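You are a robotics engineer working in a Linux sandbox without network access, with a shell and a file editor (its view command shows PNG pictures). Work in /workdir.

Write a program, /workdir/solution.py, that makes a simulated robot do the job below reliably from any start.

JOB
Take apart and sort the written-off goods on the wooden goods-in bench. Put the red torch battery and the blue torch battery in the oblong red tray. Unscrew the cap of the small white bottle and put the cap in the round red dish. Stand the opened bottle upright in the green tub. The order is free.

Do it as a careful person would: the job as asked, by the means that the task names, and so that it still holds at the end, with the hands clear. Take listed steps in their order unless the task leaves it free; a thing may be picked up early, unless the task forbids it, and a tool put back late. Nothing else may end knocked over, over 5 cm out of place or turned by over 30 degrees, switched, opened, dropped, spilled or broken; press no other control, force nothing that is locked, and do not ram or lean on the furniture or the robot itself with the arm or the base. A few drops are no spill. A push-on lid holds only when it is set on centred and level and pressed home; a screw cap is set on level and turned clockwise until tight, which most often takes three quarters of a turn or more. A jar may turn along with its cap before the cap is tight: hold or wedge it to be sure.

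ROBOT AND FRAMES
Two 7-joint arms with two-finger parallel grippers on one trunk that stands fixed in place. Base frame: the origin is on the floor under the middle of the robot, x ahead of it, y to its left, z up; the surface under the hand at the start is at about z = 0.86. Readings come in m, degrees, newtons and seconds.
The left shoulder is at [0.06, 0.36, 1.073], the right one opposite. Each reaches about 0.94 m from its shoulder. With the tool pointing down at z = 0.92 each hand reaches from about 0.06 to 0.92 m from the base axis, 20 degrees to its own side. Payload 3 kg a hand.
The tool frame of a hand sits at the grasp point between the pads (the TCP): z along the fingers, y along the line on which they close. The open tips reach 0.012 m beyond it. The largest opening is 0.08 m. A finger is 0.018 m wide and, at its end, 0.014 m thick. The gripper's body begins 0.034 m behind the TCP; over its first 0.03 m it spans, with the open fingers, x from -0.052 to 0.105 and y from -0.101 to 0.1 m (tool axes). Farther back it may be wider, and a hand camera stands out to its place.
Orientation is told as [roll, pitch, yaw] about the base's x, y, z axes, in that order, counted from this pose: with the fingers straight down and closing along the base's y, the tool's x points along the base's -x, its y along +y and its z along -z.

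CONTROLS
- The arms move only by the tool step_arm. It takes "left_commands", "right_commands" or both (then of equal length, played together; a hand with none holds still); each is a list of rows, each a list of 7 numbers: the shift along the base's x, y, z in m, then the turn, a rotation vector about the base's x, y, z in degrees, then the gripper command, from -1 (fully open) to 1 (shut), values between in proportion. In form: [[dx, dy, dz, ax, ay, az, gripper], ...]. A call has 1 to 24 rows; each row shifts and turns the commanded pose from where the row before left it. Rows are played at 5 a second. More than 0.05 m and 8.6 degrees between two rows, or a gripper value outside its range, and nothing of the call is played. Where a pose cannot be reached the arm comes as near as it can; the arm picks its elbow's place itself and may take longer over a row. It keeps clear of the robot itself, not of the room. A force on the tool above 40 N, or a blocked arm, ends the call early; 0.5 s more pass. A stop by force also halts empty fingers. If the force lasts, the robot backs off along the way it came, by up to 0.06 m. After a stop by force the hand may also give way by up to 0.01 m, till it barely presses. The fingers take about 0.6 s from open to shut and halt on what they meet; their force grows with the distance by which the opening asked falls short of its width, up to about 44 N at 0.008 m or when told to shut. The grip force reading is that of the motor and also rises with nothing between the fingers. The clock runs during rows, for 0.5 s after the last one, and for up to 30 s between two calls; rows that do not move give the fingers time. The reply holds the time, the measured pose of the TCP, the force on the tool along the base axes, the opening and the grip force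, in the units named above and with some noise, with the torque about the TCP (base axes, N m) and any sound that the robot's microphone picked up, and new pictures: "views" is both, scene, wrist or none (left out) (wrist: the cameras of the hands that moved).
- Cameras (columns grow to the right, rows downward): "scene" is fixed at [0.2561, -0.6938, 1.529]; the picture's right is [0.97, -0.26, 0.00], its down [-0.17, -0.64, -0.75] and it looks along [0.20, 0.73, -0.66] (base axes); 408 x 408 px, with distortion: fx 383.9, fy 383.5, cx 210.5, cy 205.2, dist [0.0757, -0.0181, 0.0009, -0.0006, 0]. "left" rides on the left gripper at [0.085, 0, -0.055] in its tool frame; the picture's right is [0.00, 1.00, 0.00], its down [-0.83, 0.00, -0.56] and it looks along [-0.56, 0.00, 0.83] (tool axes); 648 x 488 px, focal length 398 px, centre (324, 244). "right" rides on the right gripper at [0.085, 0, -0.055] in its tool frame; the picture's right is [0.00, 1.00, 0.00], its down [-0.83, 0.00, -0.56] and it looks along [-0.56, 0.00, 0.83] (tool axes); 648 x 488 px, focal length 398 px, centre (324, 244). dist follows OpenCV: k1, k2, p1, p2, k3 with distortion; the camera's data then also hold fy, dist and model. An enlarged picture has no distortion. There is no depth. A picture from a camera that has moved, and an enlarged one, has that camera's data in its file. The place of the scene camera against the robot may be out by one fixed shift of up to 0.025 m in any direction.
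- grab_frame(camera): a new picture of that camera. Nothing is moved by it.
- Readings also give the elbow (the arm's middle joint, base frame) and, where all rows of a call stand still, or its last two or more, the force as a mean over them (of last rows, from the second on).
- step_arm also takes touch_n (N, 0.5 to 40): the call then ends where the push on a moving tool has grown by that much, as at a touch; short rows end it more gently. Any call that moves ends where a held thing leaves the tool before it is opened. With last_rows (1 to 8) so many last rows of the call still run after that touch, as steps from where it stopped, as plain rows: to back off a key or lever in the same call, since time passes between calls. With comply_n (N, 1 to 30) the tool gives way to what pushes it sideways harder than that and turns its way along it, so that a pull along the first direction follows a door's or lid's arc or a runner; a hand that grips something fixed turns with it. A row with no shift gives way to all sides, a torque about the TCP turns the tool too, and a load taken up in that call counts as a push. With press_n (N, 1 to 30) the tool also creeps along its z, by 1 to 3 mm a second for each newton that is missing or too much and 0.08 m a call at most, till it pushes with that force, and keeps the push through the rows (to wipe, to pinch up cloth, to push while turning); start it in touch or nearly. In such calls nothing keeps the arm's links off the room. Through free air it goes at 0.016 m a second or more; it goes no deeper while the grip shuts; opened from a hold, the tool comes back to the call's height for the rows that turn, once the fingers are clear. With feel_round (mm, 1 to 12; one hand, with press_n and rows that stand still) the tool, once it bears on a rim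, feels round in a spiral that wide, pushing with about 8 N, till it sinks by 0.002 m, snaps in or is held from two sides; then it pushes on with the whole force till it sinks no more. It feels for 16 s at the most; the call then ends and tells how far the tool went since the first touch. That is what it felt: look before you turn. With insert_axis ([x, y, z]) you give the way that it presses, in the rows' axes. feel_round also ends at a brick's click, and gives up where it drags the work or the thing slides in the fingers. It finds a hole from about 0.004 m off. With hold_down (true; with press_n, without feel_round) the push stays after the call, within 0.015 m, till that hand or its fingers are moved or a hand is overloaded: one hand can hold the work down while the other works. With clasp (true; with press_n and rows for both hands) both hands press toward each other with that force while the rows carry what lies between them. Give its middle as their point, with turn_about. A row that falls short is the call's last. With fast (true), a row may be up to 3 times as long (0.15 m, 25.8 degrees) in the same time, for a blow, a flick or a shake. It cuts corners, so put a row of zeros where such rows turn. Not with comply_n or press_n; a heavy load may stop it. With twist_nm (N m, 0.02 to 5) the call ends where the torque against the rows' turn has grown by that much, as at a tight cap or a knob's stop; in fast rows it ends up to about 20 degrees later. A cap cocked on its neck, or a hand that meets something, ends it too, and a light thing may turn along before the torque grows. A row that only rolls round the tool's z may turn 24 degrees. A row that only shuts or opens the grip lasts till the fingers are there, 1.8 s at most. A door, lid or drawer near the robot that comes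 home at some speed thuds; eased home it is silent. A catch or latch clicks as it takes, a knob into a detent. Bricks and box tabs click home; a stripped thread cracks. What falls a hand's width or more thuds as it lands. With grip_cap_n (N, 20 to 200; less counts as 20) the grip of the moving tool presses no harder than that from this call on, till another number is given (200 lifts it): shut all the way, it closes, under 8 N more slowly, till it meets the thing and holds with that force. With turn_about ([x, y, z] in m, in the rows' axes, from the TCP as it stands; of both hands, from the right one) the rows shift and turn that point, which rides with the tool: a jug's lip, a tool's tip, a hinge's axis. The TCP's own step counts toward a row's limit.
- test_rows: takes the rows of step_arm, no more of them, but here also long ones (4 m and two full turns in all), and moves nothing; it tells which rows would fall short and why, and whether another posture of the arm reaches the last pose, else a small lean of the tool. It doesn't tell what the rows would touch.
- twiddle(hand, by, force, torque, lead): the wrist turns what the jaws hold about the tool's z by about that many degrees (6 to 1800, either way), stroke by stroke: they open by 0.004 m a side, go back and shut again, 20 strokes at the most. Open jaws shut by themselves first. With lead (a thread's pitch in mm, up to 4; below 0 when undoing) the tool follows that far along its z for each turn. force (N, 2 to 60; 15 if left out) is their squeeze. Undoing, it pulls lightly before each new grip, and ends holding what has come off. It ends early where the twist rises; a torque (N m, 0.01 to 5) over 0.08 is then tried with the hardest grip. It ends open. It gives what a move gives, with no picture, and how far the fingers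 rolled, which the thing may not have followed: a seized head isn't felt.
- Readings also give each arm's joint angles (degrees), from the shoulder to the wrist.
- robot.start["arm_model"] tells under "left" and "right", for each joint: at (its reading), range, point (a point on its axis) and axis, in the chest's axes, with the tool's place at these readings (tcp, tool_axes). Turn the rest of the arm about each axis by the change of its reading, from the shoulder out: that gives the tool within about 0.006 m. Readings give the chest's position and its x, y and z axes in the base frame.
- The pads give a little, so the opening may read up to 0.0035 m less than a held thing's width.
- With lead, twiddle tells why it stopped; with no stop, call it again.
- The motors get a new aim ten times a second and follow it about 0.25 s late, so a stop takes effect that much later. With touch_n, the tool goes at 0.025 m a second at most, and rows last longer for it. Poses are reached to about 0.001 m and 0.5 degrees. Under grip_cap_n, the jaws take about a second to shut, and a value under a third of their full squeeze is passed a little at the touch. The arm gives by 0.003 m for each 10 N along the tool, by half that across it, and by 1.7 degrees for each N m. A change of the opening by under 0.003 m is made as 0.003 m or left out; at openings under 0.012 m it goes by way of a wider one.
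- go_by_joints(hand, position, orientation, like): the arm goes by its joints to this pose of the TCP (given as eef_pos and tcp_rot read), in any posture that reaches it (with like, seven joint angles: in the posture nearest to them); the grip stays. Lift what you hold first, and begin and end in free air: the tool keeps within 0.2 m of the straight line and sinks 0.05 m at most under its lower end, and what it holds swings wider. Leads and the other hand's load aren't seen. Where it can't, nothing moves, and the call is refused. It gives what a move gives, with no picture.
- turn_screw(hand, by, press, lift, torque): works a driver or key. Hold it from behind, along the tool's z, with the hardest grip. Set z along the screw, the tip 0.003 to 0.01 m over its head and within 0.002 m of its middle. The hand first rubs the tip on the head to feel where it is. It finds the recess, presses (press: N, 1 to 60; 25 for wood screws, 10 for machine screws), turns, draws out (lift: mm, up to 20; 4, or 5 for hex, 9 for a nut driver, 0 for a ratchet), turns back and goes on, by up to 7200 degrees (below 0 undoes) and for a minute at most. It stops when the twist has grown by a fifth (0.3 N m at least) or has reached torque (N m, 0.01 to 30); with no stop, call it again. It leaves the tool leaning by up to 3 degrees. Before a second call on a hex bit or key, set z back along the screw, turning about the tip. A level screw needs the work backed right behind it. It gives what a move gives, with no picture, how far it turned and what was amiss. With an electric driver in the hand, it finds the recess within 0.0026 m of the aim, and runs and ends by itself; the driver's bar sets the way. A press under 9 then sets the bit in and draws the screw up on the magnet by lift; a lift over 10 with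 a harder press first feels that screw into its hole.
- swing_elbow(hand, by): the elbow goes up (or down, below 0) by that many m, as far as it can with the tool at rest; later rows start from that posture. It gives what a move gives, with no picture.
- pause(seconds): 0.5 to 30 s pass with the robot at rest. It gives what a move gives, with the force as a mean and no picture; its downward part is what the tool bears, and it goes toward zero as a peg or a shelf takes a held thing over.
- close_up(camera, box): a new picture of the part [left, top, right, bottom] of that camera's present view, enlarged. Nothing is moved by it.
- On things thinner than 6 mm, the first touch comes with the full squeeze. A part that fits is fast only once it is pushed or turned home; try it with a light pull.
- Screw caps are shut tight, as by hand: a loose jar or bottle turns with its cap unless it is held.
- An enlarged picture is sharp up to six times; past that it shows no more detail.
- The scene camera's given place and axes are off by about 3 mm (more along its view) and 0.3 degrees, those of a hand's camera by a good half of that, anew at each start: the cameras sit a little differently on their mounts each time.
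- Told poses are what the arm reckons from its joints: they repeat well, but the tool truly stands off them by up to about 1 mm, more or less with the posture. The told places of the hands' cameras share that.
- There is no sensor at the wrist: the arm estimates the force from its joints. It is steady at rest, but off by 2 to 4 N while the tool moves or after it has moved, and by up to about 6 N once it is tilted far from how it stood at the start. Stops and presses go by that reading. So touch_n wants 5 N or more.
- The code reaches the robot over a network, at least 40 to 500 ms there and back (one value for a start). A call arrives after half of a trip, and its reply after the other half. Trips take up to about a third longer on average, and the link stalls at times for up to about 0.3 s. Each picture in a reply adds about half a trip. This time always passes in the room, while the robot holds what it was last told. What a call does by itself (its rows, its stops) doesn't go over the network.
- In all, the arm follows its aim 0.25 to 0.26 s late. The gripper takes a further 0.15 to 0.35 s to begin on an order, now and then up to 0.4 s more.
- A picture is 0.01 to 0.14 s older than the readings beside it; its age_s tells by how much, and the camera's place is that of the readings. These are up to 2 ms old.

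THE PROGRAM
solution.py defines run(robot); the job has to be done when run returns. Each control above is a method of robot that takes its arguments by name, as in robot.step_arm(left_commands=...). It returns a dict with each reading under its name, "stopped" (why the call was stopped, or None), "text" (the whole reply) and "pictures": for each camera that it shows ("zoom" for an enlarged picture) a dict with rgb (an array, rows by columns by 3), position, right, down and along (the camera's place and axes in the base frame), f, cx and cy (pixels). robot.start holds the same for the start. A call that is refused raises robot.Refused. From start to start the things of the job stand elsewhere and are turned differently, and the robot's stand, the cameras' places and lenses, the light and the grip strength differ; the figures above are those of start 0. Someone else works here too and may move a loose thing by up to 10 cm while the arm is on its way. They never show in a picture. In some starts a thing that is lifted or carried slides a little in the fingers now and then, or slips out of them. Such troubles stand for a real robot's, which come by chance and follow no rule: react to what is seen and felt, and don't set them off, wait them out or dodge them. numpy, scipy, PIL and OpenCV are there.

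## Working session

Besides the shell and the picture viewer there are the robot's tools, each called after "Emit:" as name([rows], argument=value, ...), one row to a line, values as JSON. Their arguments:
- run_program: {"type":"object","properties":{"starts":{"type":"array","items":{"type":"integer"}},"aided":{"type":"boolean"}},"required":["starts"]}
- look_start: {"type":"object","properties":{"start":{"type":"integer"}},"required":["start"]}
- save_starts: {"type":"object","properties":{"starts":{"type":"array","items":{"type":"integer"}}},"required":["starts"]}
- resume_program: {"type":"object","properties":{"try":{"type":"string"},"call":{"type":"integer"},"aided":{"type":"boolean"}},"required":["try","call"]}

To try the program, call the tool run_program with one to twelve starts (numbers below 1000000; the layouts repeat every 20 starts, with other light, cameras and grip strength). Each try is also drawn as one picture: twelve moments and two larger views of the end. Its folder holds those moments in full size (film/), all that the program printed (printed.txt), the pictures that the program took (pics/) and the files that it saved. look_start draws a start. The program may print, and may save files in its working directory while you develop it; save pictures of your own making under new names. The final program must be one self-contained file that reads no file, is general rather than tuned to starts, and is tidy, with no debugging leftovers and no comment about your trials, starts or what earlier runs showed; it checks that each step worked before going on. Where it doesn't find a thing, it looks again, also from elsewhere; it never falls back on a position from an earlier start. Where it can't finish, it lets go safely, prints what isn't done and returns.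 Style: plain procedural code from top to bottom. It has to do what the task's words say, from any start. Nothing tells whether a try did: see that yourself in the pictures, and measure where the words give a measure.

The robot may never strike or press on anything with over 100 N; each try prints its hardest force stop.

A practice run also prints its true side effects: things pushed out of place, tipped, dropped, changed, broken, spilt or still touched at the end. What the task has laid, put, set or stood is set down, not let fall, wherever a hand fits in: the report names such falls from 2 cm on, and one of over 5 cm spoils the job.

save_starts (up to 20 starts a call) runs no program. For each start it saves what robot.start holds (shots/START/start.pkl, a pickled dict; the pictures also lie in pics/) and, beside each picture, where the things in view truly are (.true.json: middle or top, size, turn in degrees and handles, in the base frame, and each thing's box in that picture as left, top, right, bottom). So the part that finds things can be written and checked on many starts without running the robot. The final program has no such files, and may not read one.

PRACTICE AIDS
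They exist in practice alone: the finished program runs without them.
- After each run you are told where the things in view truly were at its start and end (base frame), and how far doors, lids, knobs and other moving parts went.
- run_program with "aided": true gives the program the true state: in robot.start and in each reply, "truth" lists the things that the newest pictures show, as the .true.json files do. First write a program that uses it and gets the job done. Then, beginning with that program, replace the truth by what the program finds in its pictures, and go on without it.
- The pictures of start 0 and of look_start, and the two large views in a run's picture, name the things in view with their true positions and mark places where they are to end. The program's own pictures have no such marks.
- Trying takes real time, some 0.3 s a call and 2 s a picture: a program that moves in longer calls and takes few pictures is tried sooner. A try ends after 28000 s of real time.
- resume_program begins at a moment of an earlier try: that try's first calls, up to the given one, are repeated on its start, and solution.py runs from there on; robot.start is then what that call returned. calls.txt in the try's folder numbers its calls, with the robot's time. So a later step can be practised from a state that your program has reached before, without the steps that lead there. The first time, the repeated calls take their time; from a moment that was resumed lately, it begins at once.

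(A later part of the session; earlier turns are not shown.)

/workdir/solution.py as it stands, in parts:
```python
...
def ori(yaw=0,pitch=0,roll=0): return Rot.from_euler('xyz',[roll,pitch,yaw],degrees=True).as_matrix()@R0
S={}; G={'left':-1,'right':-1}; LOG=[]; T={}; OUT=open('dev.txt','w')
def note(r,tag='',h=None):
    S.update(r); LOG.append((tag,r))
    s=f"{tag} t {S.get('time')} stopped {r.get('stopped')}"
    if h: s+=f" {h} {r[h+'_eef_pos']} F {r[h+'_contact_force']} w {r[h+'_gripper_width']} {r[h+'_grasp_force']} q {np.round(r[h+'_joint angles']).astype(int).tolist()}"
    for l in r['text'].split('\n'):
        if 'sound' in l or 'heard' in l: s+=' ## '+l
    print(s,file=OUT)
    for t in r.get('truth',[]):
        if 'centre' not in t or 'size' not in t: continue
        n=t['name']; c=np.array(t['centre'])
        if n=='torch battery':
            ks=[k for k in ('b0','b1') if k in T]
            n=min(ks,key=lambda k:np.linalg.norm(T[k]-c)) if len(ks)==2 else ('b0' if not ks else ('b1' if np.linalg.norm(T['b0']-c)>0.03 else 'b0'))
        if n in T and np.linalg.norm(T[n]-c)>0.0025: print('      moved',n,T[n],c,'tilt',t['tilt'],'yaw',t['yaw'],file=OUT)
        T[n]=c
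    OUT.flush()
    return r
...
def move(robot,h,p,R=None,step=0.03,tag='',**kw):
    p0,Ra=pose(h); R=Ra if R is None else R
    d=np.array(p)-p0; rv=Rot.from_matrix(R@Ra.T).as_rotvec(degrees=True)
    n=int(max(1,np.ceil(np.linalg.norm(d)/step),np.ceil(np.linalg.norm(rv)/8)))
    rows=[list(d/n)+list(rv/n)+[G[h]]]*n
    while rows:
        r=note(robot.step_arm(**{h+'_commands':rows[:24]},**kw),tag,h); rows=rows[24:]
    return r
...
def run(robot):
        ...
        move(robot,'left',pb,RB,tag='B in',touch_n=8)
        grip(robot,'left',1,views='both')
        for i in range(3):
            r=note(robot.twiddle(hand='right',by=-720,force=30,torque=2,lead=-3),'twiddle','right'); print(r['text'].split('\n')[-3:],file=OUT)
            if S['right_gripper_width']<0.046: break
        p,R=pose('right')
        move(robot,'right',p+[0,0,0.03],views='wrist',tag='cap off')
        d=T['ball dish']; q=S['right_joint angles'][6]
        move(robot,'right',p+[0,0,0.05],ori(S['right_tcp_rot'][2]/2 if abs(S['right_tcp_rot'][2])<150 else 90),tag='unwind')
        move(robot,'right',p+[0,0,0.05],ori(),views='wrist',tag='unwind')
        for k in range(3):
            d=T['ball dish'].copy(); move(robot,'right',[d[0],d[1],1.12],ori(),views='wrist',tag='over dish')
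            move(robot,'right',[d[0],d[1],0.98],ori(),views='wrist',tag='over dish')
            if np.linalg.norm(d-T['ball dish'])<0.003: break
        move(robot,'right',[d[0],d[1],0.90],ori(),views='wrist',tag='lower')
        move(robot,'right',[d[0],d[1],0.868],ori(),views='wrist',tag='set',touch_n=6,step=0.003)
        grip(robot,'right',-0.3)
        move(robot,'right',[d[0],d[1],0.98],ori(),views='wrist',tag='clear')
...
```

```bash
cd /workdir; cut -c1-210 runs/003_start1/dev.txt | sed -n '1,200p' | awk 'NR>=5' | grep -v '^hover b' | head -95
```

```text
down b0 t 13.4 stopped None left [0.3702, 0.0002, 0.9021] F [0.1, 0.1, -0.4] w 0.0799 0.0 q [23, 5, 26, 142, -4, 34, 52]
grip t 14.8 stopped None left [0.3702, 0.0002, 0.9022] F [0.1, -0.2, -0.4] w 0.0329 54.0 q [23, 5, 26, 142, -4, 34, 52]
lift t 15.9 stopped None left [0.3696, -0.0002, 0.9895] F [0.5, 0.5, -2.1] w 0.0329 53.8 q [23, -7, 26, 139, 4, 48, 47]
      moved b0 [0.37  0.    0.891] [0.37  0.    0.978] tilt 0 yaw -180.0
over tray t 18.0 stopped None left [0.3897, 0.2, 0.9903] F [-0.6, 0.0, -2.2] w 0.0329 53.7 q [16, -26, 11, 158, 6, 48, 22]
      moved b0 [0.37  0.    0.978] [0.39  0.2   0.979] tilt 0 yaw -180.0
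lower t 19.2 stopped None left [0.3905, 0.1999, 0.9301] F [0.1, 0.2, -0.8] w 0.0329 53.9 q [15, -17, 12, 161, 6, 36, 22]
      moved b0 [0.39  0.2   0.979] [0.39  0.2   0.918] tilt 0 yaw 180.0
set t 21.9 stopped stopped in row 11 (left hand): the force on the tool changed by as much as was asked; the commanded pose now lies on the row's line, as far along as the tool got left [0.3902, 0.1998, 0.906] 
      moved b0 [0.39  0.2   0.918] [0.39  0.2   0.895] tilt 0 yaw 180.0
grip t 23.1 stopped None left [0.3902, 0.1998, 0.906] F [0.3, -0.4, 0.0] w 0.0559 0.0 q [15, -13, 12, 162, 5, 31, 22]
clear t 24.7 stopped None left [0.3903, 0.2002, 1.0304] F [-0.8, 0.2, -0.4] w 0.0559 0.0 q [16, -30, 10, 154, 6, 55, 21]
down b1 t 30.5 stopped None left [0.4902, 0.0098, 0.9023] F [0.1, -0.7, 0.4] w 0.0799 0.1 q [20, 16, 19, 126, -8, 39, 44]
grip t 32.1 stopped None left [0.4902, 0.0098, 0.9023] F [0.2, -0.5, 0.1] w 0.0329 54.0 q [20, 16, 19, 126, -8, 39, 44]
lift t 33.2 stopped None left [0.4898, 0.0107, 0.9902] F [0.0, 0.1, -1.9] w 0.0329 54.3 q [19, 7, 20, 123, -3, 50, 42]
      moved b1 [0.49  0.01  0.891] [0.49  0.011 0.978] tilt 1 yaw -180.0
over tray t 35.2 stopped None left [0.4697, 0.1994, 0.9898] F [0.3, -0.2, -1.8] w 0.0329 54.1 q [11, -12, 11, 145, 3, 47, 19]
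      moved b0 [0.39  0.199 0.894] [0.47  0.199 0.978] tilt 0 yaw -180.0
lower t 36.4 stopped None left [0.4704, 0.2, 0.9297] F [-0.9, -0.9, -1.3] w 0.0329 54.1 q [10, -5, 11, 148, 2, 37, 20]
      moved b0 [0.47  0.199 0.978] [0.39  0.199 0.894] tilt 0 yaw 180.0
      moved b0 [0.39  0.199 0.894] [0.47  0.2   0.918] tilt 0 yaw -180.0
set t 39.1 stopped stopped in row 10 (left hand): the force on the tool changed by as much as was asked; the commanded pose now lies on the row's line, as far along as the tool got left [0.4709, 0.2, 0.9062] F 
      moved b0 [0.47  0.2   0.918] [0.39  0.199 0.894] tilt 0 yaw 180.0
      moved b0 [0.39  0.199 0.894] [0.471 0.2   0.895] tilt 0 yaw 180.0
grip t 40.3 stopped None left [0.4709, 0.2, 0.9062] F [-0.6, 0.2, 0.6] w 0.0559 0.0 q [10, -1, 11, 149, 1, 33, 21]
      moved b0 [0.471 0.2   0.895] [0.39  0.199 0.894] tilt 0 yaw 180.0
      moved b0 [0.39  0.199 0.894] [0.471 0.2   0.894] tilt 0 yaw 180.0
clear t 42.0 stopped None left [0.4693, 0.2, 1.0303] F [0.2, -0.4, -0.1] w 0.0559 0.1 q [11, -16, 10, 142, 4, 54, 18]
      moved b0 [0.471 0.2   0.894] [0.39  0.199 0.894] tilt 0 yaw 180.0
      moved b0 [0.39  0.199 0.894] [0.471 0.2   0.894] tilt 0 yaw 180.0
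B yaw t 45.0 stopped None left [0.4703, 0.1703, 1.1696] F [0.9, 0.1, -1.4] w 0.0799 0.0 q [24, -20, 1, 125, 0, 74, -65]
      moved b0 [0.471 0.2   0.894] [0.39  0.199 0.894] tilt 0 yaw 180.0
      moved b0 [0.39  0.199 0.894] [0.471 0.2   0.894] tilt 0 yaw 180.0
B tilt t 48.0 stopped None left [0.4707, 0.0694, 1.1206] F [0.9, -4.0, -0.1] w 0.0799 0.1 q [44, -11, -29, 144, 97, 76, -136]
      moved b0 [0.471 0.2   0.894] [0.39  0.199 0.894] tilt 0 yaw 180.0
      moved b0 [0.39  0.199 0.894] [0.471 0.2   0.894] tilt 0 yaw 180.0
hover pill bottle t 50.7 stopped None right [0.4702, -0.15, 1.0576] F [0.8, -0.5, -1.3] w 0.0799 0.0 q [8, -15, 18, 136, 6, 58, 23]
      moved b0 [0.471 0.2   0.894] [0.39  0.199 0.894] tilt 0 yaw 180.0
      moved b0 [0.39  0.199 0.894] [0.471 0.2   0.894] tilt 0 yaw 180.0
hover pill bottle t 52.1 stopped None right [0.47, -0.1497, 0.985] F [0.8, -0.3, -1.4] w 0.0799 0.0 q [8, -8, 20, 142, 4, 46, 24]
      moved b0 [0.471 0.2   0.894] [0.39  0.199 0.894] tilt 0 yaw 180.0
      moved b0 [0.39  0.199 0.894] [0.471 0.2   0.894] tilt 0 yaw 180.0
down pill bottle t 54.0 stopped None right [0.4696, -0.1503, 0.9523] F [0.6, 0.2, 0.5] w 0.0799 0.0 q [7, -5, 20, 143, 3, 41, 26]
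      moved b0 [0.471 0.2   0.894] [0.39  0.199 0.894] tilt 0 yaw 180.0
      moved b0 [0.39  0.199 0.894] [0.471 0.2   0.894] tilt 0 yaw 180.0
grip t 55.9 stopped None right [0.4696, -0.1503, 0.9523] F [0.6, 0.2, 0.7] w 0.0437 54.1 q [7, -5, 20, 143, 2, 41, 26]
      moved b0 [0.471 0.2   0.894] [0.39  0.199 0.894] tilt 0 yaw 180.0
      moved b0 [0.39  0.199 0.894] [0.471 0.2   0.894] tilt 0 yaw 180.0
lift t 57.5 stopped None right [0.4694, -0.1505, 1.074] F [2.1, 0.0, -3.1] w 0.0437 54.1 q [8, -16, 18, 135, 6, 61, 23]
      moved b0 [0.471 0.2   0.894] [0.39  0.199 0.894] tilt 0 yaw 180.0
      moved b0 [0.39  0.199 0.894] [0.471 0.2   0.894] tilt 0 yaw 180.0
      moved pill bottle [ 0.47  -0.15   0.908] [ 0.47  -0.151  1.03 ] tilt 0 yaw 180.0
      moved lid [ 0.47  -0.151  0.951] [ 0.47  -0.151  1.072] tilt 0 yaw 180.0
B pre2 t 59.4 stopped None left [0.4701, -0.0799, 1.0208] F [1.2, -2.9, -0.9] w 0.0799 0.1 q [51, 13, -19, 134, 119, 75, -148]
      moved b0 [0.471 0.2   0.894] [0.39  0.199 0.894] tilt 0 yaw 180.0
      moved b0 [0.39  0.199 0.894] [0.471 0.2   0.894] tilt 0 yaw 180.0
B in t 62.9 stopped None left [0.4688, -0.1499, 1.0217] F [1.9, -3.0, -1.0] w 0.0799 0.0 q [56, 18, -18, 125, 126, 70, -147]
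      moved b0 [0.471 0.2   0.894] [0.39  0.199 0.894] tilt 0 yaw 180.0
      moved b0 [0.39  0.199 0.894] [0.471 0.2   0.894] tilt 0 yaw 180.0
grip t 64.8 stopped None left [0.4693, -0.1502, 1.0211] F [2.1, -3.2, -0.2] w 0.0488 53.2 q [56, 18, -18, 125, 126, 71, -147]
      moved b0 [0.471 0.2   0.894] [0.39  0.199 0.894] tilt 0 yaw 180.0
twiddle t 113.8 stopped it has come off its thread and is still held right [0.4686, -0.1503, 1.0853] F [0.1, 1.0, -2.6] w 0.0429 26.6 q [53, -18, -24, 134, -7, 62, -188]
      moved lid [ 0.47  -0.151  1.073] [ 0.47  -0.151  1.085] tilt 0 yaw -113.0
['fingers rolled: -400.0', 'strokes: 5', 'stopped: it has come off its thread and is still held']
cap off t 114.8 stopped None right [0.4682, -0.15, 1.1155] F [0.7, -0.4, -3.1] w 0.0429 54.3 q [53, -19, -24, 131, -7, 67, -188]
      moved lid [ 0.47  -0.151  1.085] [ 0.47  -0.151  1.115] tilt 0 yaw -113.0
unwind t 117.2 stopped None right [0.4682, -0.1481, 1.1336] F [1.2, 0.5, -2.5] w 0.0429 53.7 q [136, -92, -53, 120, -70, 122, -209]
      moved lid [ 0.47  -0.151  1.115] [ 0.469 -0.148  1.133] tilt 1 yaw -44.0
unwind t 118.0 stopped None right [0.467, -0.1497, 1.1352] F [0.3, -0.4, -1.4] w 0.0429 53.4 q [142, -99, -48, 120, -75, 130, -208]
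over dish t 118.8 stopped None right [0.466, -0.1501, 1.1364] F [1.4, 0.5, -1.8] w 0.0429 53.9 q [142, -99, -48, 120, -75, 130, -209]
over dish t 119.6 stopped None right [0.4644, -0.1507, 1.1354] F [1.2, 1.1, -1.6] w 0.0429 53.0 q [142, -99, -48, 120, -75, 130, -209]
lower t 120.5 stopped None right [0.4644, -0.1506, 1.1353] F [1.2, 1.2, -1.6] w 0.0429 53.7 q [142, -99, -48, 120, -75, 130, -209]
set t 121.5 stopped None right [0.463, -0.1518, 1.1328] F [0.7, 1.2, -0.5] w 0.0429 53.7 q [142, -99, -48, 121, -75, 130, -208]
set t 122.5 stopped None right [0.4607, -0.1525, 1.1312] F [0.9, 0.4, -0.9] w 0.0429 53.6 q [142, -99, -49, 121, -74, 130, -209]
      moved lid [ 0.464 -0.151  1.132] [ 0.462 -0.152  1.13 ] tilt 1 yaw -41.0
set t 123.5 stopped None right [0.4585, -0.1534, 1.1295] F [1.6, 1.1, -0.5] w 0.0429 54.0 q [141, -99, -49, 122, -74, 130, -208]
      moved lid [ 0.462 -0.152  1.13 ] [ 0.459 -0.153  1.128] tilt 1 yaw -41.0
set t 124.5 stopped None right [0.4573, -0.1541, 1.1277] F [1.3, 0.5, -2.0] w 0.0425 51.7 q [140, -99, -49, 122, -74, 130, -209]
set t 125.5 stopped None right [0.4557, -0.1549, 1.126] F [1.4, 0.3, 0.1] w 0.0425 51.9 q [140, -99, -50, 122, -73, 130, -208]
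      moved lid [ 0.458 -0.154  1.127] [ 0.456 -0.155  1.125] tilt 1 yaw -41.0
grip t 126.7 stopped None right [0.4557, -0.1548, 1.126] F [1.5, 0.6, 0.2] w 0.0525 0.1 q [140, -99, -50, 122, -73, 130, -208] ## heard: thud
      moved lid [ 0.456 -0.155  1.125] [ 0.382 -0.154  0.892] tilt 78 yaw -60.0
clear t 127.6 stopped None right [0.4545, -0.1556, 1.1248] F [0.6, 0.3, -0.2] w 0.0525 0.1 q [140, -99, -50, 123, -73, 130, -209]
      moved lid [ 0.382 -0.154  0.892] [ 0.495 -0.124  0.869] tilt 180 yaw -96.0
clear t 128.9 stopped None right [0.454, -0.1565, 1.1259] F [1.3, 0.6, -1.8] w 0.0795 0.0 q [140, -99, -49, 123, -73, 130, -209]
over open t 129.7 stopped None right [0.4531, -0.1561, 1.1269] F [0.9, -0.1, -2.6] w 0.0795 0.2 q [140, -99, -49, 123, -73, 130, -209]
over open t 130.5 stopped None right [0.4526, -0.1549, 1.127] F [1.9, 0.2, -1.8] w 0.0795 0.1 q [140, -98, -50, 122, -73, 130, -209]
neck t 131.3 stopped None right [0.4515, -0.1547, 1.1268] F [1.3, 0.3, -1.3] w 0.0795 0.1 q [140, -98, -50, 123, -73, 130, -209]
grip t 133.0 stopped None right [0.4515, -0.1547, 1.1268] F [1.3, 0.4, -1.4] w 0.0 41.6 q [140, -98, -50, 123, -73, 130, -209]
grip t 134.1 stopped None left [0.4689, -0.1508, 1.0235] F [1.3, -4.2, -0.5] w 0.0795 0.1 q [56, 18, -17, 125, 126, 71, -147] ## heard: thud
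      moved pill bottle [ 0.469 -0.151  1.033] [ 0.376 -0.229  0.888] tilt 89 yaw 102.0
      moved lid [ 0.495 -0.124  0.869] [ 0.495 -0.129  0.869] tilt 180 yaw -96.0
B out t 135.3 stopped None left [0.47, -0.0799, 1.0216] F [1.2, -3.9, -0.6] w 0.0795 0.1 q [52, 13, -20, 134, 120, 76, -148]
      moved pill bottle [ 0.376 -0.229  0.888] [ 0.39  -0.282  0.886] tilt 90 yaw -77.0
      moved ball dish [ 0.45  -0.35   0.878] [ 0.45  -0.354  0.878] tilt 0 yaw -179.0
```

```bash
cd /workdir; python3 - <<'E'
s=open('solution.py').read()
s=s.replace("""        move(robot,'right',p+[0,0,0.05],ori(S['right_tcp_rot'][2]/2 if abs(S['right_tcp_rot'][2])<150 else 90),tag='unwind')
""","""        y=S['right_tcp_rot'][2]; y+=360*round((20-q-y)/360)
        move(robot,'right',p+[0,0,0.05],ori(y/2),tag='unwind')
""")
a=s.index("    for t in r.get('truth',[]):"); b=s.index("    OUT.flush()")
s=s[:a]+"""    tr=[t for t in r.get('truth',[]) if 'centre' in t and 'size' in t]
    bs=[t for t in tr if t['name']=='torch battery']
    if 'b0' not in T:
        for t,n in zip(sorted(bs,key=lambda t:t['centre'][0]),('b0','b1')): t['id']=n
    elif len(bs)==2:
        D=lambda a,b:np.linalg.norm(T[a]-b['centre'])
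        if min(D('b0',bs[0]),D('b1',bs[1]))>min(D('b0',bs[1]),D('b1',bs[0])): bs=bs[::-1]
        bs[0]['id']='b0'; bs[1]['id']='b1'
    elif bs: bs[0]['id']=min(('b0','b1'),key=lambda k:np.linalg.norm(T[k]-bs[0]['centre']))
    for t in tr:
        n=t.get('id',t['name']); c=np.array(t['centre'])
        if n in T and np.linalg.norm(T[n]-c)>0.0025:
            rel=min([c-S[k+'_eef_pos'] for k in ('left','right')],key=np.linalg.norm)
            print('      moved',n,T[n],c,'tilt',t['tilt'],'yaw',t['yaw'],'rel',rel.round(3),file=OUT)
        T[n]=c
"""+s[b:]
s=s.replace("stopped {r.get('stopped')}","stopped {str(r.get('stopped'))[:70]}")
open('solution.py','w').write(s)
E
```

```text
(no output)
```

Emit:
run_program(starts=[1,2,3,4,6,12], aided=true)

```text
start 1: the program ran to its end; ended at 172 s after 59 calls; force stops 1, the hardest at 40 N; side effects: none; picture: runs/004_start1/film.png
truly, at the start (base frame, m): torch battery middle [0.37, 0.0, 0.89], turned 180.0 degrees; faulty goods tray top [0.43, 0.2, 0.864], turned 180.0 degrees; torch battery middle [0.49, 0.01, 0.89], turned 180.0 degrees; pill bottle middle [0.47, -0.15, 0.908], turned 180.0 degrees; ball dish top [0.45, -0.35, 0.864], turned 180.0 degrees; food waste tub top [0.62, -0.35, 0.863], turned 180.0 degrees; lid middle [0.47, -0.15, 0.95], turned 180.0 degrees; ball dish middle [0.45, -0.35, 0.878], turned 180.0 degrees; food waste tub middle [0.62, -0.35, 0.89], turned 180.0 degrees; delivery note middle [0.65, -0.01, 0.86], turned -94.0 degrees; rubber stamp middle [0.7, -0.2, 0.899], turned -90.0 degrees; faulty goods tray middle [0.43, 0.2, 0.882], turned 180.0 degrees; empty carton middle [0.7, 0.37, 0.95], turned -87.0 degrees
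truly, at the end (base frame, m): torch battery middle [0.389, 0.2, 0.894], turned -180.0 degrees; faulty goods tray top [0.43, 0.2, 0.864], turned 180.0 degrees; torch battery middle [0.47, 0.2, 0.894], turned 180.0 degrees; pill bottle middle [0.618, -0.35, 0.912], turned 180.0 degrees; ball dish top [0.45, -0.349, 0.864], turned -180.0 degrees; food waste tub top [0.62, -0.35, 0.863], turned 180.0 degrees; faulty goods tray middle [0.43, 0.2, 0.882], turned 180.0 degrees; lid middle [0.45, -0.35, 0.873], turned 0.0 degrees; ball dish middle [0.45, -0.349, 0.878], turned -180.0 degrees
truly, parts that move: can press ram slides from 0 (shut) to 105 (open) mm: 0 at the start, 0 to 0 on the way, 0 at the end; can press lever turns from 0 (shut) to 135 (open) degrees: 0 at the start, 0 to 0 on the way, 0 at the end

start 2: the program ran to its end; ended at 150 s after 59 calls; force stops 0; side effects: none; picture: runs/004_start2/film.png
truly, at the start (base frame, m): torch battery middle [0.37, 0.05, 0.89], turned 180.0 degrees; faulty goods tray top [0.43, 0.25, 0.864], turned 180.0 degrees; torch battery middle [0.49, 0.06, 0.89], turned 180.0 degrees; pill bottle middle [0.47, -0.1, 0.908], turned 180.0 degrees; ball dish top [0.45, -0.3, 0.864], turned 180.0 degrees; food waste tub top [0.62, -0.3, 0.863], turned 180.0 degrees; food waste tub middle [0.62, -0.3, 0.89], turned 180.0 degrees; delivery note middle [0.65, 0.04, 0.86], turned -94.0 degrees; lid middle [0.47, -0.1, 0.95], turned 180.0 degrees; ball dish middle [0.45, -0.3, 0.878], turned 180.0 degrees; can press ram middle [0.669, -0.65, 1.091], slid to 0.0 (shut 0.0, open 0.105); faulty goods tray middle [0.43, 0.25, 0.882], turned 180.0 degrees; rubber stamp middle [0.7, -0.15, 0.899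], turned -90.0 degrees; can press lever middle [0.765, -0.674, 1.202], turned to 0.0 degrees (shut 0.0, open 135.0); empty carton middle [0.7, 0.42, 0.95], turned -87.0 degrees
truly, at the end (base frame, m): torch battery middle [0.391, 0.249, 0.894], turned -180.0 degrees; faulty goods tray top [0.43, 0.25, 0.864], turned 180.0 degrees; torch battery middle [0.489, 0.032, 0.877], turned 168.0 degrees; pill bottle middle [0.619, -0.3, 0.912], turned 180.0 degrees; ball dish top [0.45, -0.302, 0.864], turned -180.0 degrees; food waste tub top [0.62, -0.3, 0.863], turned 180.0 degrees; faulty goods tray middle [0.43, 0.25, 0.882], turned 180.0 degrees; lid middle [0.45, -0.301, 0.873], turned 0.0 degrees; ball dish middle [0.45, -0.302, 0.878], turned -180.0 degrees
truly, parts that move: can press ram slides from 0 (shut) to 105 (open) mm: 0 at the start, 0 to 0 on the way, 0 at the end; can press lever turns from 0 (shut) to 135 (open) degrees: 0 at the start, 0 to 0 on the way, 0 at the end

start 3: the program ran to its end; ended at 163 s after 61 calls; force stops 1, the hardest at 44 N; side effects: pill bottle tipped; pill bottle was dropped, not set down; picture: runs/004_start3/film.png
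truly, at the start (base frame, m): torch battery middle [0.37, 0.0, 0.89], turned 180.0 degrees; faulty goods tray top [0.43, 0.2, 0.864], turned -180.0 degrees; torch battery middle [0.49, 0.01, 0.89], turned 180.0 degrees; pill bottle middle [0.47, -0.15, 0.908], turned -180.0 degrees; ball dish top [0.45, -0.35, 0.864], turned 180.0 degrees; food waste tub top [0.62, -0.35, 0.863], turned -180.0 degrees; ball dish middle [0.45, -0.35, 0.878], turned 180.0 degrees; lid middle [0.47, -0.15, 0.95], turned 180.0 degrees; food waste tub middle [0.62, -0.35, 0.89], turned -180.0 degrees; delivery note middle [0.65, -0.01, 0.86], turned -94.0 degrees; rubber stamp middle [0.7, -0.2, 0.899], turned -90.0 degrees; faulty goods tray middle [0.43, 0.2, 0.882], turned -180.0 degrees; empty carton middle [0.7, 0.37, 0.95], turned -87.0 degrees
truly, at the end (base frame, m): torch battery middle [0.389, 0.2, 0.894], turned -175.0 degrees; faulty goods tray top [0.43, 0.2, 0.864], turned -180.0 degrees; torch battery middle [0.471, 0.201, 0.894], turned 180.0 degrees; pill bottle middle [0.475, -0.17, 0.886], turned 179.0 degrees; ball dish top [0.45, -0.347, 0.864], turned -180.0 degrees; food waste tub top [0.62, -0.35, 0.863], turned -180.0 degrees; lid middle [0.474, -0.213, 0.886], turned 179.0 degrees; faulty goods tray middle [0.43, 0.2, 0.882], turned -180.0 degrees; ball dish middle [0.45, -0.347, 0.878], turned -180.0 degrees
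truly, parts that move: can press ram slides from 0 (shut) to 105 (open) mm: 0 at the start, 0 to 0 on the way, 0 at the end; can press lever turns from 0 (shut) to 135 (open) degrees: 0 at the start, 0 to 0 on the way, 0 at the end

start 4: the program ran to its end; ended at 168 s after 67 calls; force stops 1, the hardest at 40 N; side effects: pill bottle tipped; pill bottle was dropped, not set down; picture: runs/004_start4/film.png
truly, at the start (base frame, m): torch battery middle [0.37, 0.1, 0.89], turned 180.0 degrees; faulty goods tray top [0.43, 0.3, 0.864], turned 180.0 degrees; torch battery middle [0.49, 0.11, 0.89], turned 180.0 degrees; pill bottle middle [0.47, -0.05, 0.908], turned 180.0 degrees; ball dish top [0.45, -0.25, 0.864], turned 180.0 degrees; food waste tub top [0.62, -0.25, 0.863], turned 180.0 degrees; lid middle [0.47, -0.05, 0.95], turned 180.0 degrees; food waste tub middle [0.62, -0.25, 0.89], turned 180.0 degrees; ball dish middle [0.45, -0.25, 0.878], turned 180.0 degrees; rubber stamp middle [0.7, -0.1, 0.899], turned -90.0 degrees; faulty goods tray middle [0.43, 0.3, 0.882], turned 180.0 degrees; empty carton middle [0.7, 0.47, 0.95], turned -87.0 degrees; delivery note middle [0.65, 0.09, 0.86], turned -94.0 degrees; can press ram middle [0.669, -0.6, 1.091], slid to 0.0 (shut 0.0, open 0.105)
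truly, at the end (base frame, m): torch battery middle [0.39, 0.3, 0.894], turned 180.0 degrees; faulty goods tray top [0.43, 0.3, 0.864], turned 180.0 degrees; torch battery middle [0.47, 0.3, 0.894], turned -180.0 degrees; pill bottle middle [0.532, -0.097, 0.886], turned -115.0 degrees; ball dish top [0.45, -0.25, 0.864], turned 180.0 degrees; food waste tub top [0.62, -0.25, 0.863], turned 180.0 degrees; ball dish middle [0.45, -0.25, 0.878], turned 180.0 degrees; lid middle [0.277, -0.109, 0.869], turned 66.0 degrees; rubber stamp middle [0.7, -0.1, 0.899], turned -90.0 degrees; food waste tub middle [0.62, -0.25, 0.89], turned 180.0 degrees; delivery note middle [0.65, 0.09, 0.86], turned -94.0 degrees; faulty goods tray middle [0.43, 0.3, 0.882], turned 180.0 degrees
truly, parts that move: can press ram slides from 0 (shut) to 105 (open) mm: 0 at the start, 0 to 0 on the way, 0 at the end

start 6: the program ran to its end; ended at 117 s after 63 calls; force stops 5, the hardest at 60 N; side effects: none; picture: runs/004_start6/film.png
truly, at the start (base frame, m): torch battery middle [0.47, 0.1, 0.89], turned 180.0 degrees; faulty goods tray top [0.53, 0.3, 0.864], turned 180.0 degrees; torch battery middle [0.59, 0.11, 0.89], turned 180.0 degrees; pill bottle middle [0.57, -0.05, 0.908], turned 180.0 degrees; ball dish top [0.55, -0.25, 0.864], turned 180.0 degrees; food waste tub top [0.72, -0.25, 0.863], turned 180.0 degrees; lid middle [0.57, -0.05, 0.95], turned 180.0 degrees; ball dish middle [0.55, -0.25, 0.878], turned 180.0 degrees; faulty goods tray middle [0.53, 0.3, 0.882], turned 180.0 degrees; food waste tub middle [0.72, -0.25, 0.89], turned 180.0 degrees; rubber stamp middle [0.8, -0.1, 0.899], turned -90.0 degrees; delivery note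 middle [0.75, 0.09, 0.86], turned -94.0 degrees
truly, at the end (base frame, m): torch battery middle [0.517, 0.081, 0.89], turned -174.0 degrees; faulty goods tray top [0.53, 0.3, 0.864], turned 180.0 degrees; torch battery middle [0.591, 0.113, 0.89], turned 180.0 degrees; pill bottle middle [0.573, -0.072, 0.908], turned -172.0 degrees; ball dish top [0.55, -0.25, 0.864], turned 180.0 degrees; food waste tub top [0.72, -0.25, 0.863], turned 180.0 degrees; lid middle [0.573, -0.072, 0.95], turned -172.0 degrees; faulty goods tray middle [0.53, 0.3, 0.882], turned 180.0 degrees; ball dish middle [0.55, -0.25, 0.878], turned 180.0 degrees
truly, parts that move: can press ram slides from 0 (shut) to 105 (open) mm: 0 at the start, 0 to 0 on the way, 0 at the end; can press lever turns from 0 (shut) to 135 (open) degrees: 0 at the start, 0 to 0 on the way, 0 at the end

start 12: the program ran to its end; ended at 138 s after 59 calls; force stops 0; side effects: none; picture: runs/004_start12/film.png
truly, at the start (base frame, m): torch battery middle [0.47, 0.2, 0.89], turned 180.0 degrees; faulty goods tray top [0.53, 0.4, 0.864], turned 180.0 degrees; torch battery middle [0.59, 0.21, 0.89], turned 180.0 degrees; pill bottle middle [0.57, 0.05, 0.908], turned 180.0 degrees; ball dish top [0.55, -0.15, 0.864], turned 180.0 degrees; food waste tub top [0.72, -0.15, 0.863], turned 180.0 degrees; faulty goods tray middle [0.53, 0.4, 0.882], turned 180.0 degrees; lid middle [0.57, 0.05, 0.95], turned 180.0 degrees; ball dish middle [0.55, -0.15, 0.878], turned 180.0 degrees; food waste tub middle [0.72, -0.15, 0.89], turned 180.0 degrees; rubber stamp middle [0.8, 0.0, 0.899], turned -90.0 degrees; delivery note middle [0.75, 0.19, 0.86], turned -94.0 degrees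; can press ram middle [0.769, -0.5, 1.091], slid to 0.0 (shut 0.0, open 0.105)
truly, at the end (base frame, m): torch battery middle [0.491, 0.401, 0.894], turned 180.0 degrees; faulty goods tray top [0.53, 0.4, 0.864], turned 180.0 degrees; torch battery middle [0.571, 0.4, 0.894], turned -180.0 degrees; pill bottle middle [0.719, -0.152, 0.912], turned 180.0 degrees; ball dish top [0.55, -0.151, 0.864], turned -180.0 degrees; food waste tub top [0.72, -0.15, 0.863], turned 180.0 degrees; lid middle [0.551, -0.15, 0.873], turned 0.0 degrees; ball dish middle [0.55, -0.151, 0.878], turned -180.0 degrees
truly, parts that move: can press ram slides from 0 (shut) to 105 (open) mm: 0 at the start, 0 to 0 on the way, 0 at the end; can press lever turns from 0 (shut) to 135 (open) degrees: 0 at the start, 0 to 0 on the way, 0 at the end
```

```bash
cd /workdir; f(){ sed -e 's/ stopped None//' -e 's/ q \[.*\]//' -e 's/stopped stopped in//' -e 's/  */ /g' $1; }; echo START1; f runs/004_start1/dev.txt | sed -n '/^twiddle/,$p' | cut -c1-170 | grep -v 'moved lid' | head -12; echo START2; f runs/004_start2/dev.txt | sed -n '/^down b1/,/^B yaw/p'| cut -c1-170; echo START3;  f runs/004_start3/dev.txt | sed -n '/^down pill/,/^cap off/p'| cut -c1-170; echo START4;  f runs/004_start4/dev.txt | sed -n '/^twiddle/,/^over tub/p'| cut -c1-170; echo START6;  f runs/004_start6/dev.txt | sed -n '/^hover b0/,/^lift/p'| cut -c1-170 | head -12
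```

```text
START1
twiddle t 123.6 stopped it has come off its thread and is still held right [0.4687, -0.1501, 1.0822] F [0.5, -0.2, -3.2] w 0.0425 26.9
['fingers rolled: -400.0', 'strokes: 5', 'stopped: it has come off its thread and is still held']
cap off t 124.5 right [0.4687, -0.1499, 1.1128] F [0.8, 0.1, -2.6] w 0.0425 53.6
unwind t 128.0 right [0.4688, -0.1501, 1.132] F [0.4, 0.1, -2.7] w 0.0425 53.7
unwind t 131.3 right [0.4684, -0.15, 1.1321] F [1.6, 0.8, -1.4] w 0.0425 53.9
over dish t 133.3 right [0.4507, -0.3504, 1.1204] F [0.6, 1.6, -2.0] w 0.0425 53.8
over dish t 135.0 right [0.4496, -0.3501, 0.98] F [0.5, -0.1, -1.4] w 0.0425 53.9
lower t 136.2 right [0.4502, -0.3504, 0.8992] F [1.5, -0.6, -0.8] w 0.0425 53.3
set t 138.8 row 10 (right hand): the force on the tool passed its limit right [0.4499, -0.3502, 0.8763] F [0.8, 0.1, 0.3] w 0.0425 53.7
grip t 139.8 right [0.4498, -0.3502, 0.8763] F [0.7, 0.3, 0.1] w 0.0525 0.2
clear t 141.2 right [0.4507, -0.3495, 0.9796] F [0.8, 0.0, -2.1] w 0.0525 0.0
clear t 143.2 right [0.4497, -0.35, 1.1701] F [-0.6, 0.1, -2.7] w 0.0795 0.0
START2
down b1 t 33.3 left [0.4896, 0.0597, 0.9015] F [-1.2, 1.5, -0.3] w 0.08 0.1
grip t 35.0 left [0.4902, 0.0598, 0.9017] F [0.0, 1.0, 0.1] w 0.0328 52.4
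lift t 36.2 row 3 (left hand): the held thing left the tool; the comman left [0.4894, 0.0588, 0.9904] F [0.3, 1.5, -0.3] w 0.0 27.3
over tray t 38.4 left [0.4697, 0.2493, 0.9897] F [1.5, 0.0, 0.0] w 0.0 27.1
lower t 39.7 left [0.4696, 0.2508, 0.9293] F [-1.4, 0.0, -0.3] w 0.0 27.5
set t 42.7 left [0.4703, 0.2494, 0.8994] F [0.0, -0.9, 1.3] w 0.0 27.8
grip t 44.3 left [0.4702, 0.2495, 0.8994] F [0.0, -0.9, 1.2] w 0.0566 0.0
clear t 46.0 left [0.4694, 0.25, 1.0298] F [-0.2, 0.3, 0.4] w 0.0566 0.0
B yaw t 49.3 left [0.4697, 0.2201, 1.1701] F [1.4, 1.4, -0.2] w 0.08 0.2
START3
down pill bottle t 58.4 right [0.4695, -0.1505, 0.9526] F [-1.2, 0.0, -1.1] w 0.0799 0.1
grip t 60.6 right [0.4694, -0.1505, 0.9523] F [-1.2, -0.8, -1.4] w 0.0435 45.1
lift t 62.2 right [0.4689, -0.15, 1.0746] F [0.5, -0.6, -3.7] w 0.0435 45.0
 moved pill bottle [ 0.47 -0.15 0.908] [ 0.469 -0.15 1.03 ] tilt 0 yaw -180.0 rel [ 0. 0. -0.045]
 moved lid [ 0.47 -0.15 0.951] [ 0.47 -0.15 1.073] tilt 0 yaw -180.0 rel [ 0.001 0. -0.002]
B pre2 t 64.4 left [0.4691, -0.0805, 1.0208] F [-2.7, 0.2, 2.5] w 0.0799 0.1
B in t 68.0 left [0.4693, -0.1505, 1.0205] F [-2.5, 0.7, 1.8] w 0.0799 0.1
grip t 69.7 left [0.4695, -0.1504, 1.0213] F [-2.8, 1.1, 2.2] w 0.049 44.8
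twiddle t 111.5 stopped the arm has no room for the strokes right [0.4661, -0.1505, 1.0779] F [1.1, -3.2, -1.4] w 0.0435 26.6
 moved lid [ 0.47 -0.149 1.073] [ 0.47 -0.147 1.077] tilt 3 yaw 44.0 rel [ 0.004 0.004 -0.001]
['fingers rolled: -226.0', 'strokes: 5', 'stopped: the arm has no room for the strokes']
cap off t 112.5 right [0.4655, -0.1527, 1.0931] F [5.1, -4.0, -33.4] w 0.0432 44.1
START4
twiddle t 115.2 stopped the arm has no room for the strokes right [0.4648, -0.05, 1.0783] F [1.4, -0.1, 0.1] w 0.0435 26.0
 moved lid [ 0.47 -0.05 1.072] [ 0.469 -0.047 1.076] tilt 3 yaw 43.0 rel [ 0.004 0.003 -0.002]
['fingers rolled: -225.0', 'strokes: 5', 'stopped: the arm has no room for the strokes']
cap off t 116.4 right [0.4644, -0.0522, 1.0918] F [5.7, 0.3, -31.3] w 0.0432 43.3
 moved pill bottle [ 0.469 -0.049 1.032] [ 0.469 -0.052 1.045] tilt 4 yaw -180.0 rel [-0.001 0.001 0.009]
 moved lid [ 0.469 -0.047 1.076] [ 0.469 -0.049 1.09 ] tilt 4 yaw 42.0 rel [ 0.005 0.003 -0.002]
unwind t 118.1 row 4 (right hand): the force on the tool passed its limit right [0.4636, -0.0514, 1.0952] F [1.4, -2.7, -1.1] w 0.0432 43.3
 moved pill bottle [ 0.469 -0.052 1.045] [ 0.469 -0.053 1.049] tilt 3 yaw 180.0 rel [-0.001 0. 0.01 ]
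 moved lid [ 0.469 -0.049 1.09 ] [ 0.469 -0.05 1.093] tilt 3 yaw 23.0 rel [ 0.005 0.001 -0.002]
unwind t 122.5 right [0.465, -0.0495, 1.1164] F [-0.1, -0.7, 0.0] w 0.0432 43.4
 moved lid [ 0.469 -0.05 1.093] [ 0.463 -0.045 1.115] tilt 3 yaw 120.0 rel [-0.002 0.005 -0.001]
over dish t 123.7 right [0.4637, -0.0507, 1.1165] F [-1.0, 0.0, 0.1] w 0.0432 43.0
over dish t 124.8 right [0.4632, -0.0521, 1.1152] F [-0.9, 0.1, -0.7] w 0.0432 43.3
lower t 126.1 right [0.461, -0.0525, 1.1141] F [-0.6, -1.3, 0.5] w 0.0432 42.9
set t 127.4 right [0.4602, -0.0554, 1.1128] F [-0.5, -0.3, 1.4] w 0.0432 42.9
set t 128.8 right [0.4592, -0.0577, 1.1104] F [-0.4, 0.6, 0.6] w 0.0432 42.9
 moved lid [ 0.458 -0.05 1.112] [ 0.457 -0.053 1.109] tilt 2 yaw 120.0 rel [-0.002 0.005 -0.001]
set t 130.1 right [0.4572, -0.0592, 1.1089] F [-0.6, 0.3, 3.7] w 0.0432 42.9
set t 131.5 right [0.4557, -0.0601, 1.1086] F [4.6, 1.1, 5.4] w 0.0432 43.1
set t 132.9 right [0.455, -0.0609, 1.107] F [5.2, 2.3, 7.6] w 0.0432 42.9
grip t 134.8 right [0.4534, -0.0615, 1.1079] F [0.4, -0.4, 8.1] w 0.0524 0.1 ## heard: thud
 moved lid [ 0.453 -0.056 1.106] [ 0.276 -0.109 0.872] tilt 171 yaw 64.0 rel [-0.194 -0.056 -0.165]
clear t 135.9 right [0.453, -0.0623, 1.1075] F [1.6, 0.7, 9.0] w 0.0524 0.5
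 moved lid [ 0.276 -0.109 0.872] [ 0.277 -0.109 0.869] tilt 180 yaw 66.0 rel [-0.192 -0.055 -0.168]
clear t 137.5 right [0.4509, -0.0636, 1.1084] F [-3.4, -2.1, 9.1] w 0.0796 0.0
 moved pill bottle [ 0.469 -0.053 1.047] [ 0.472 -0.051 1.048] tilt 5 yaw -180.0 rel [0. 0.001 0.01 ]
over open t 138.7 right [0.4502, -0.0637, 1.1082] F [-2.6, -2.5, 9.2] w 0.0796 0.1
over open t 139.8 right [0.4494, -0.0636, 1.1086] F [0.3, -3.6, 7.3] w 0.0799 0.0
neck t 141.0 right [0.4494, -0.0637, 1.1086] F [0.2, -3.6, 7.5] w 0.0799 0.0
grip t 143.0 right [0.4509, -0.0621, 1.1066] F [7.7, 0.3, 3.4] w 0.0048 44.2
 moved pill bottle [ 0.47 -0.051 1.048] [ 0.467 -0.055 1.05 ] tilt 3 yaw 179.0 rel [-0. 0.001 0.01 ]
grip t 144.6 left [0.4676, -0.0554, 1.0415] F [3.7, 2.1, 3.8] w 0.0799 0.0
B out t 146.0 left [0.4716, 0.0209, 1.0178] F [3.2, 2.5, 4.0] w 0.0799 0.0
B out t 148.5 left [0.4695, 0.1696, 1.1213] F [3.6, 1.6, 3.2] w 0.0799 0.1
over tub t 149.5 right [0.4489, -0.0626, 1.1058] F [-1.3, 0.5, 1.2] w 0.0048 44.0
START6
hover b0 t 7.6 left [0.4696, 0.1005, 1.0212] F [1.7, -0.7, -0.1] w 0.08 0.1
hover b0 t 8.8 left [0.4699, 0.0993, 0.9452] F [2.0, -1.6, -2.2] w 0.08 0.0
 moved b0 [0.47 0.1 0.89] [0.518 0.082 0.89 ] tilt 0 yaw -177.0 rel [ 0.048 -0.017 -0.055]
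hover b0 t 9.8 left [0.5182, 0.0826, 0.9466] F [2.2, -0.8, -2.3] w 0.08 0.2
down b0 t 12.1 left [0.518, 0.082, 0.9019] F [2.9, -3.1, -0.2] w 0.08 0.1
grip t 13.5 left [0.5181, 0.082, 0.9016] F [3.5, -3.0, 0.2] w 0.033 53.1
lift t 14.7 row 3 (left hand): the held thing left the tool; the comman left [0.5181, 0.0819, 0.9903] F [3.8, -0.2, -3.0] w 0.0 39.7
```

```bash
cd /workdir; f(){ sed -e 's/ stopped None//' -e 's/stopped stopped in//' -e 's/  */ /g' $1; }; f runs/004_start6/dev.txt | sed -n '/^hover b1/,/^cap off/p'| cut -c1-190 | grep -v -E '^(over tray|lower|clear|B )' | head -24; for s in 1 2 3 4 12; do echo S$s; grep -E -B1 -A2 '^twiddle' runs/004_start$s/dev.txt | grep -v moved| sed -e 's/F \[[^]]*\]//' | cut -c1-200; done; python3 - <<'E'
import pickle
L=pickle.load(open('runs/004_start2/log.pkl','rb'))
for t,r in L:
    if r.get('stopped') and 'left the tool' in r['stopped']: print(r['stopped'])
L=pickle.load(open('runs/004_start3/log.pkl','rb'))
for t,r in L:
    if t=='twiddle': print(r['text'])
E
```

```text
hover b1 t 25.9 left [0.5902, 0.1098, 1.0213] F [1.6, -1.0, -2.9] w 0.08 0.2 q [8, 10, 18, 114, -4, 57, 28]
hover b1 t 27.1 left [0.5898, 0.1102, 0.9461] F [1.4, -0.8, -0.7] w 0.08 0.0 q [9, 16, 17, 118, -6, 47, 29]
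down b1 t 29.5 left [0.5902, 0.1102, 0.9015] F [2.8, -1.2, -1.1] w 0.08 0.0 q [10, 20, 16, 119, -8, 41, 30]
grip t 30.9 left [0.59, 0.1099, 0.9014] F [2.9, -1.5, -0.6] w 0.033 52.9 q [10, 20, 16, 119, -8, 41, 30]
lift t 32.1 row 3 (left hand): the held thing left the tool; the comman left [0.5901, 0.1102, 0.9903] F [2.6, -0.1, -1.1] w 0.0 39.1 q [9, 12, 17, 116, -5, 53, 28]
 moved b1 [0.59 0.11 0.891] [0.591 0.113 0.891] tilt 0 yaw 180.0 rel [ 0.001 0.003 -0.099]
set t 37.9 left [0.5699, 0.3, 0.8988] F [3.4, -1.4, -0.6] w 0.0 38.7 q [-1, 10, 8, 135, -3, 35, 8]
grip t 39.2 left [0.5698, 0.2998, 0.8984] F [2.8, -1.4, 0.2] w 0.0565 0.0 q [-2, 10, 8, 135, -2, 35, 8]
hover pill bottle t 49.9 right [0.5696, -0.0503, 1.0588] F [-0.9, 1.9, -0.8] w 0.08 0.0 q [20, 9, 12, 109, -2, 62, 33]
hover pill bottle t 51.1 right [0.5704, -0.0501, 0.9842] F [-0.1, 2.7, 0.0] w 0.08 0.1 q [20, 14, 12, 114, -4, 52, 33]
down pill bottle t 52.9 right [0.5701, -0.0499, 0.9515] F [0.6, 2.8, 0.1] w 0.08 0.1 q [20, 17, 12, 116, -4, 48, 34]
grip t 54.9 right [0.5701, -0.0499, 0.9516] F [0.6, 2.9, 0.1] w 0.0435 52.5 q [20, 17, 12, 116, -4, 48, 34]
lift t 56.2 row 4 (right hand): the held thing left the tool; the comma right [0.5696, -0.0504, 1.0404] F [0.6, 3.2, -2.4] w 0.0018 0.0 q [20, 10, 12, 111, -2, 60, 33]
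grip t 66.9 left [0.5698, -0.0495, 1.0209] F [6.3, 0.0, -2.6] w 0.0177 53.1 q [18, 22, 6, 119, 108, 73, -144]
twiddle t 69.0 stopped the jaws are shut, and hold nothing right [0.5693, -0.0504, 1.0404] F [-0.9, 0.9, -1.6] w 0.0 41.1 q [20, 10, 12, 111, -2, 60, 33]
['fingers rolled: 0.0', 'strokes: 0', 'stopped: the jaws are shut, and hold nothing']
cap off t 70.0 right [0.5692, -0.0532, 1.0547] F [5.5, 1.3, -34.1] w 0.0 40.9 q [20, 9, 12, 110, -3, 62, 33]
S1
grip t 64.9 stopped None left [0.4697, -0.1502, 1.0209]  w 0.0488 53.6 q [56, 18, -17, 125, 125, 70, -147]
twiddle t 123.6 stopped it has come off its thread and is still held right [0.4687, -0.1501, 1.0822]  w 0.0425 26.9 q [34, -16, -6, 134, -2, 62, -190]
['fingers rolled: -400.0', 'strokes: 5', 'stopped: it has come off its thread and is still held']
S2
grip t 70.5 stopped None left [0.4704, -0.0978, 1.0149]  w 0.0488 50.5 q [66, 17, -33, 132, 124, 79, -147]
twiddle t 94.8 stopped it has come off its thread and is still held right [0.4703, -0.1007, 1.084]  w 0.0433 31.1 q [30, -11, 2, 129, 0, 62, -188]
['fingers rolled: -400.0', 'strokes: 3', 'stopped: it has come off its thread and is still held']
S3
grip t 69.7 stopped None left [0.4695, -0.1504, 1.0213]  w 0.049 44.8 q [61, 19, -22, 125, 127, 72, -146]
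twiddle t 111.5 stopped the arm has no room for the strokes right [0.4661, -0.1505, 1.0779]  w 0.0435 26.6 q [35, -15, -7, 134, -2, 62, -191]
['fingers rolled: -226.0', 'strokes: 5', 'stopped: the arm has no room for the strokes']
S4
grip t 73.6 stopped None left [0.47, -0.0506, 1.0206]  w 0.049 43.7 q [53, 11, -24, 137, 117, 78, -148]
twiddle t 115.2 stopped the arm has no room for the strokes right [0.4648, -0.05, 1.0783]  w 0.0435 26.0 q [27, -6, 10, 125, 2, 62, -184]
['fingers rolled: -225.0', 'strokes: 5', 'stopped: the arm has no room for the strokes']
S12
grip t 64.0 stopped None left [0.5702, 0.0508, 1.0213]  w 0.0487 54.2 q [13, 17, 0, 126, 100, 83, -144]
twiddle t 87.9 stopped it has come off its thread and is still held right [0.5686, 0.049, 1.0848]  w 0.0435 27.7 q [2, 23, 44, 92, -17, 71, -190]
['fingers rolled: -420.0', 'strokes: 3', 'stopped: it has come off its thread and is still held']
stopped in row 3 (left hand): the held thing left the tool; the commanded pose is now the measured one
time: 111.5
left_eef_pos: [0.4694, -0.1508, 1.0232]
left_tcp_rot: [139.0, -89.8, 130.9]
left_contact_force: [-0.8, 1.5, 0.2]
left_moment: [0.47, 0.02, -0.15]
left_gripper_width: 0.049
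left_grasp_force: 43.8
left_joint angles: [60.9, 18.5, -22.2, 125.4, 126.5, 71.8, -146.4]
left_elbow: [0.171, 0.224, 1.348]
right_eef_pos: [0.4661, -0.1505, 1.0779]
right_tcp_rot: [-0.2, -1.1, -140.4]
right_contact_force: [1.1, -3.2, -1.4]
right_moment: [0.25, 0.18, -0.09]
right_gripper_width: 0.0435
right_grasp_force: 26.6
right_joint angles: [34.6, -15.3, -6.9, 134.0, -2.1, 62.3, -190.7]
right_elbow: [0.0621, -0.3709, 1.399]
chest position: [-0.0001, -0.0, 1.073]
chest axes: [[1.0, 0.0, 0.0], [0.0, 1.0, 0.0], [0.0, 0.0, 1.0]]
fingers rolled: -226.0
strokes: 5
stopped: the arm has no room for the strokes
```

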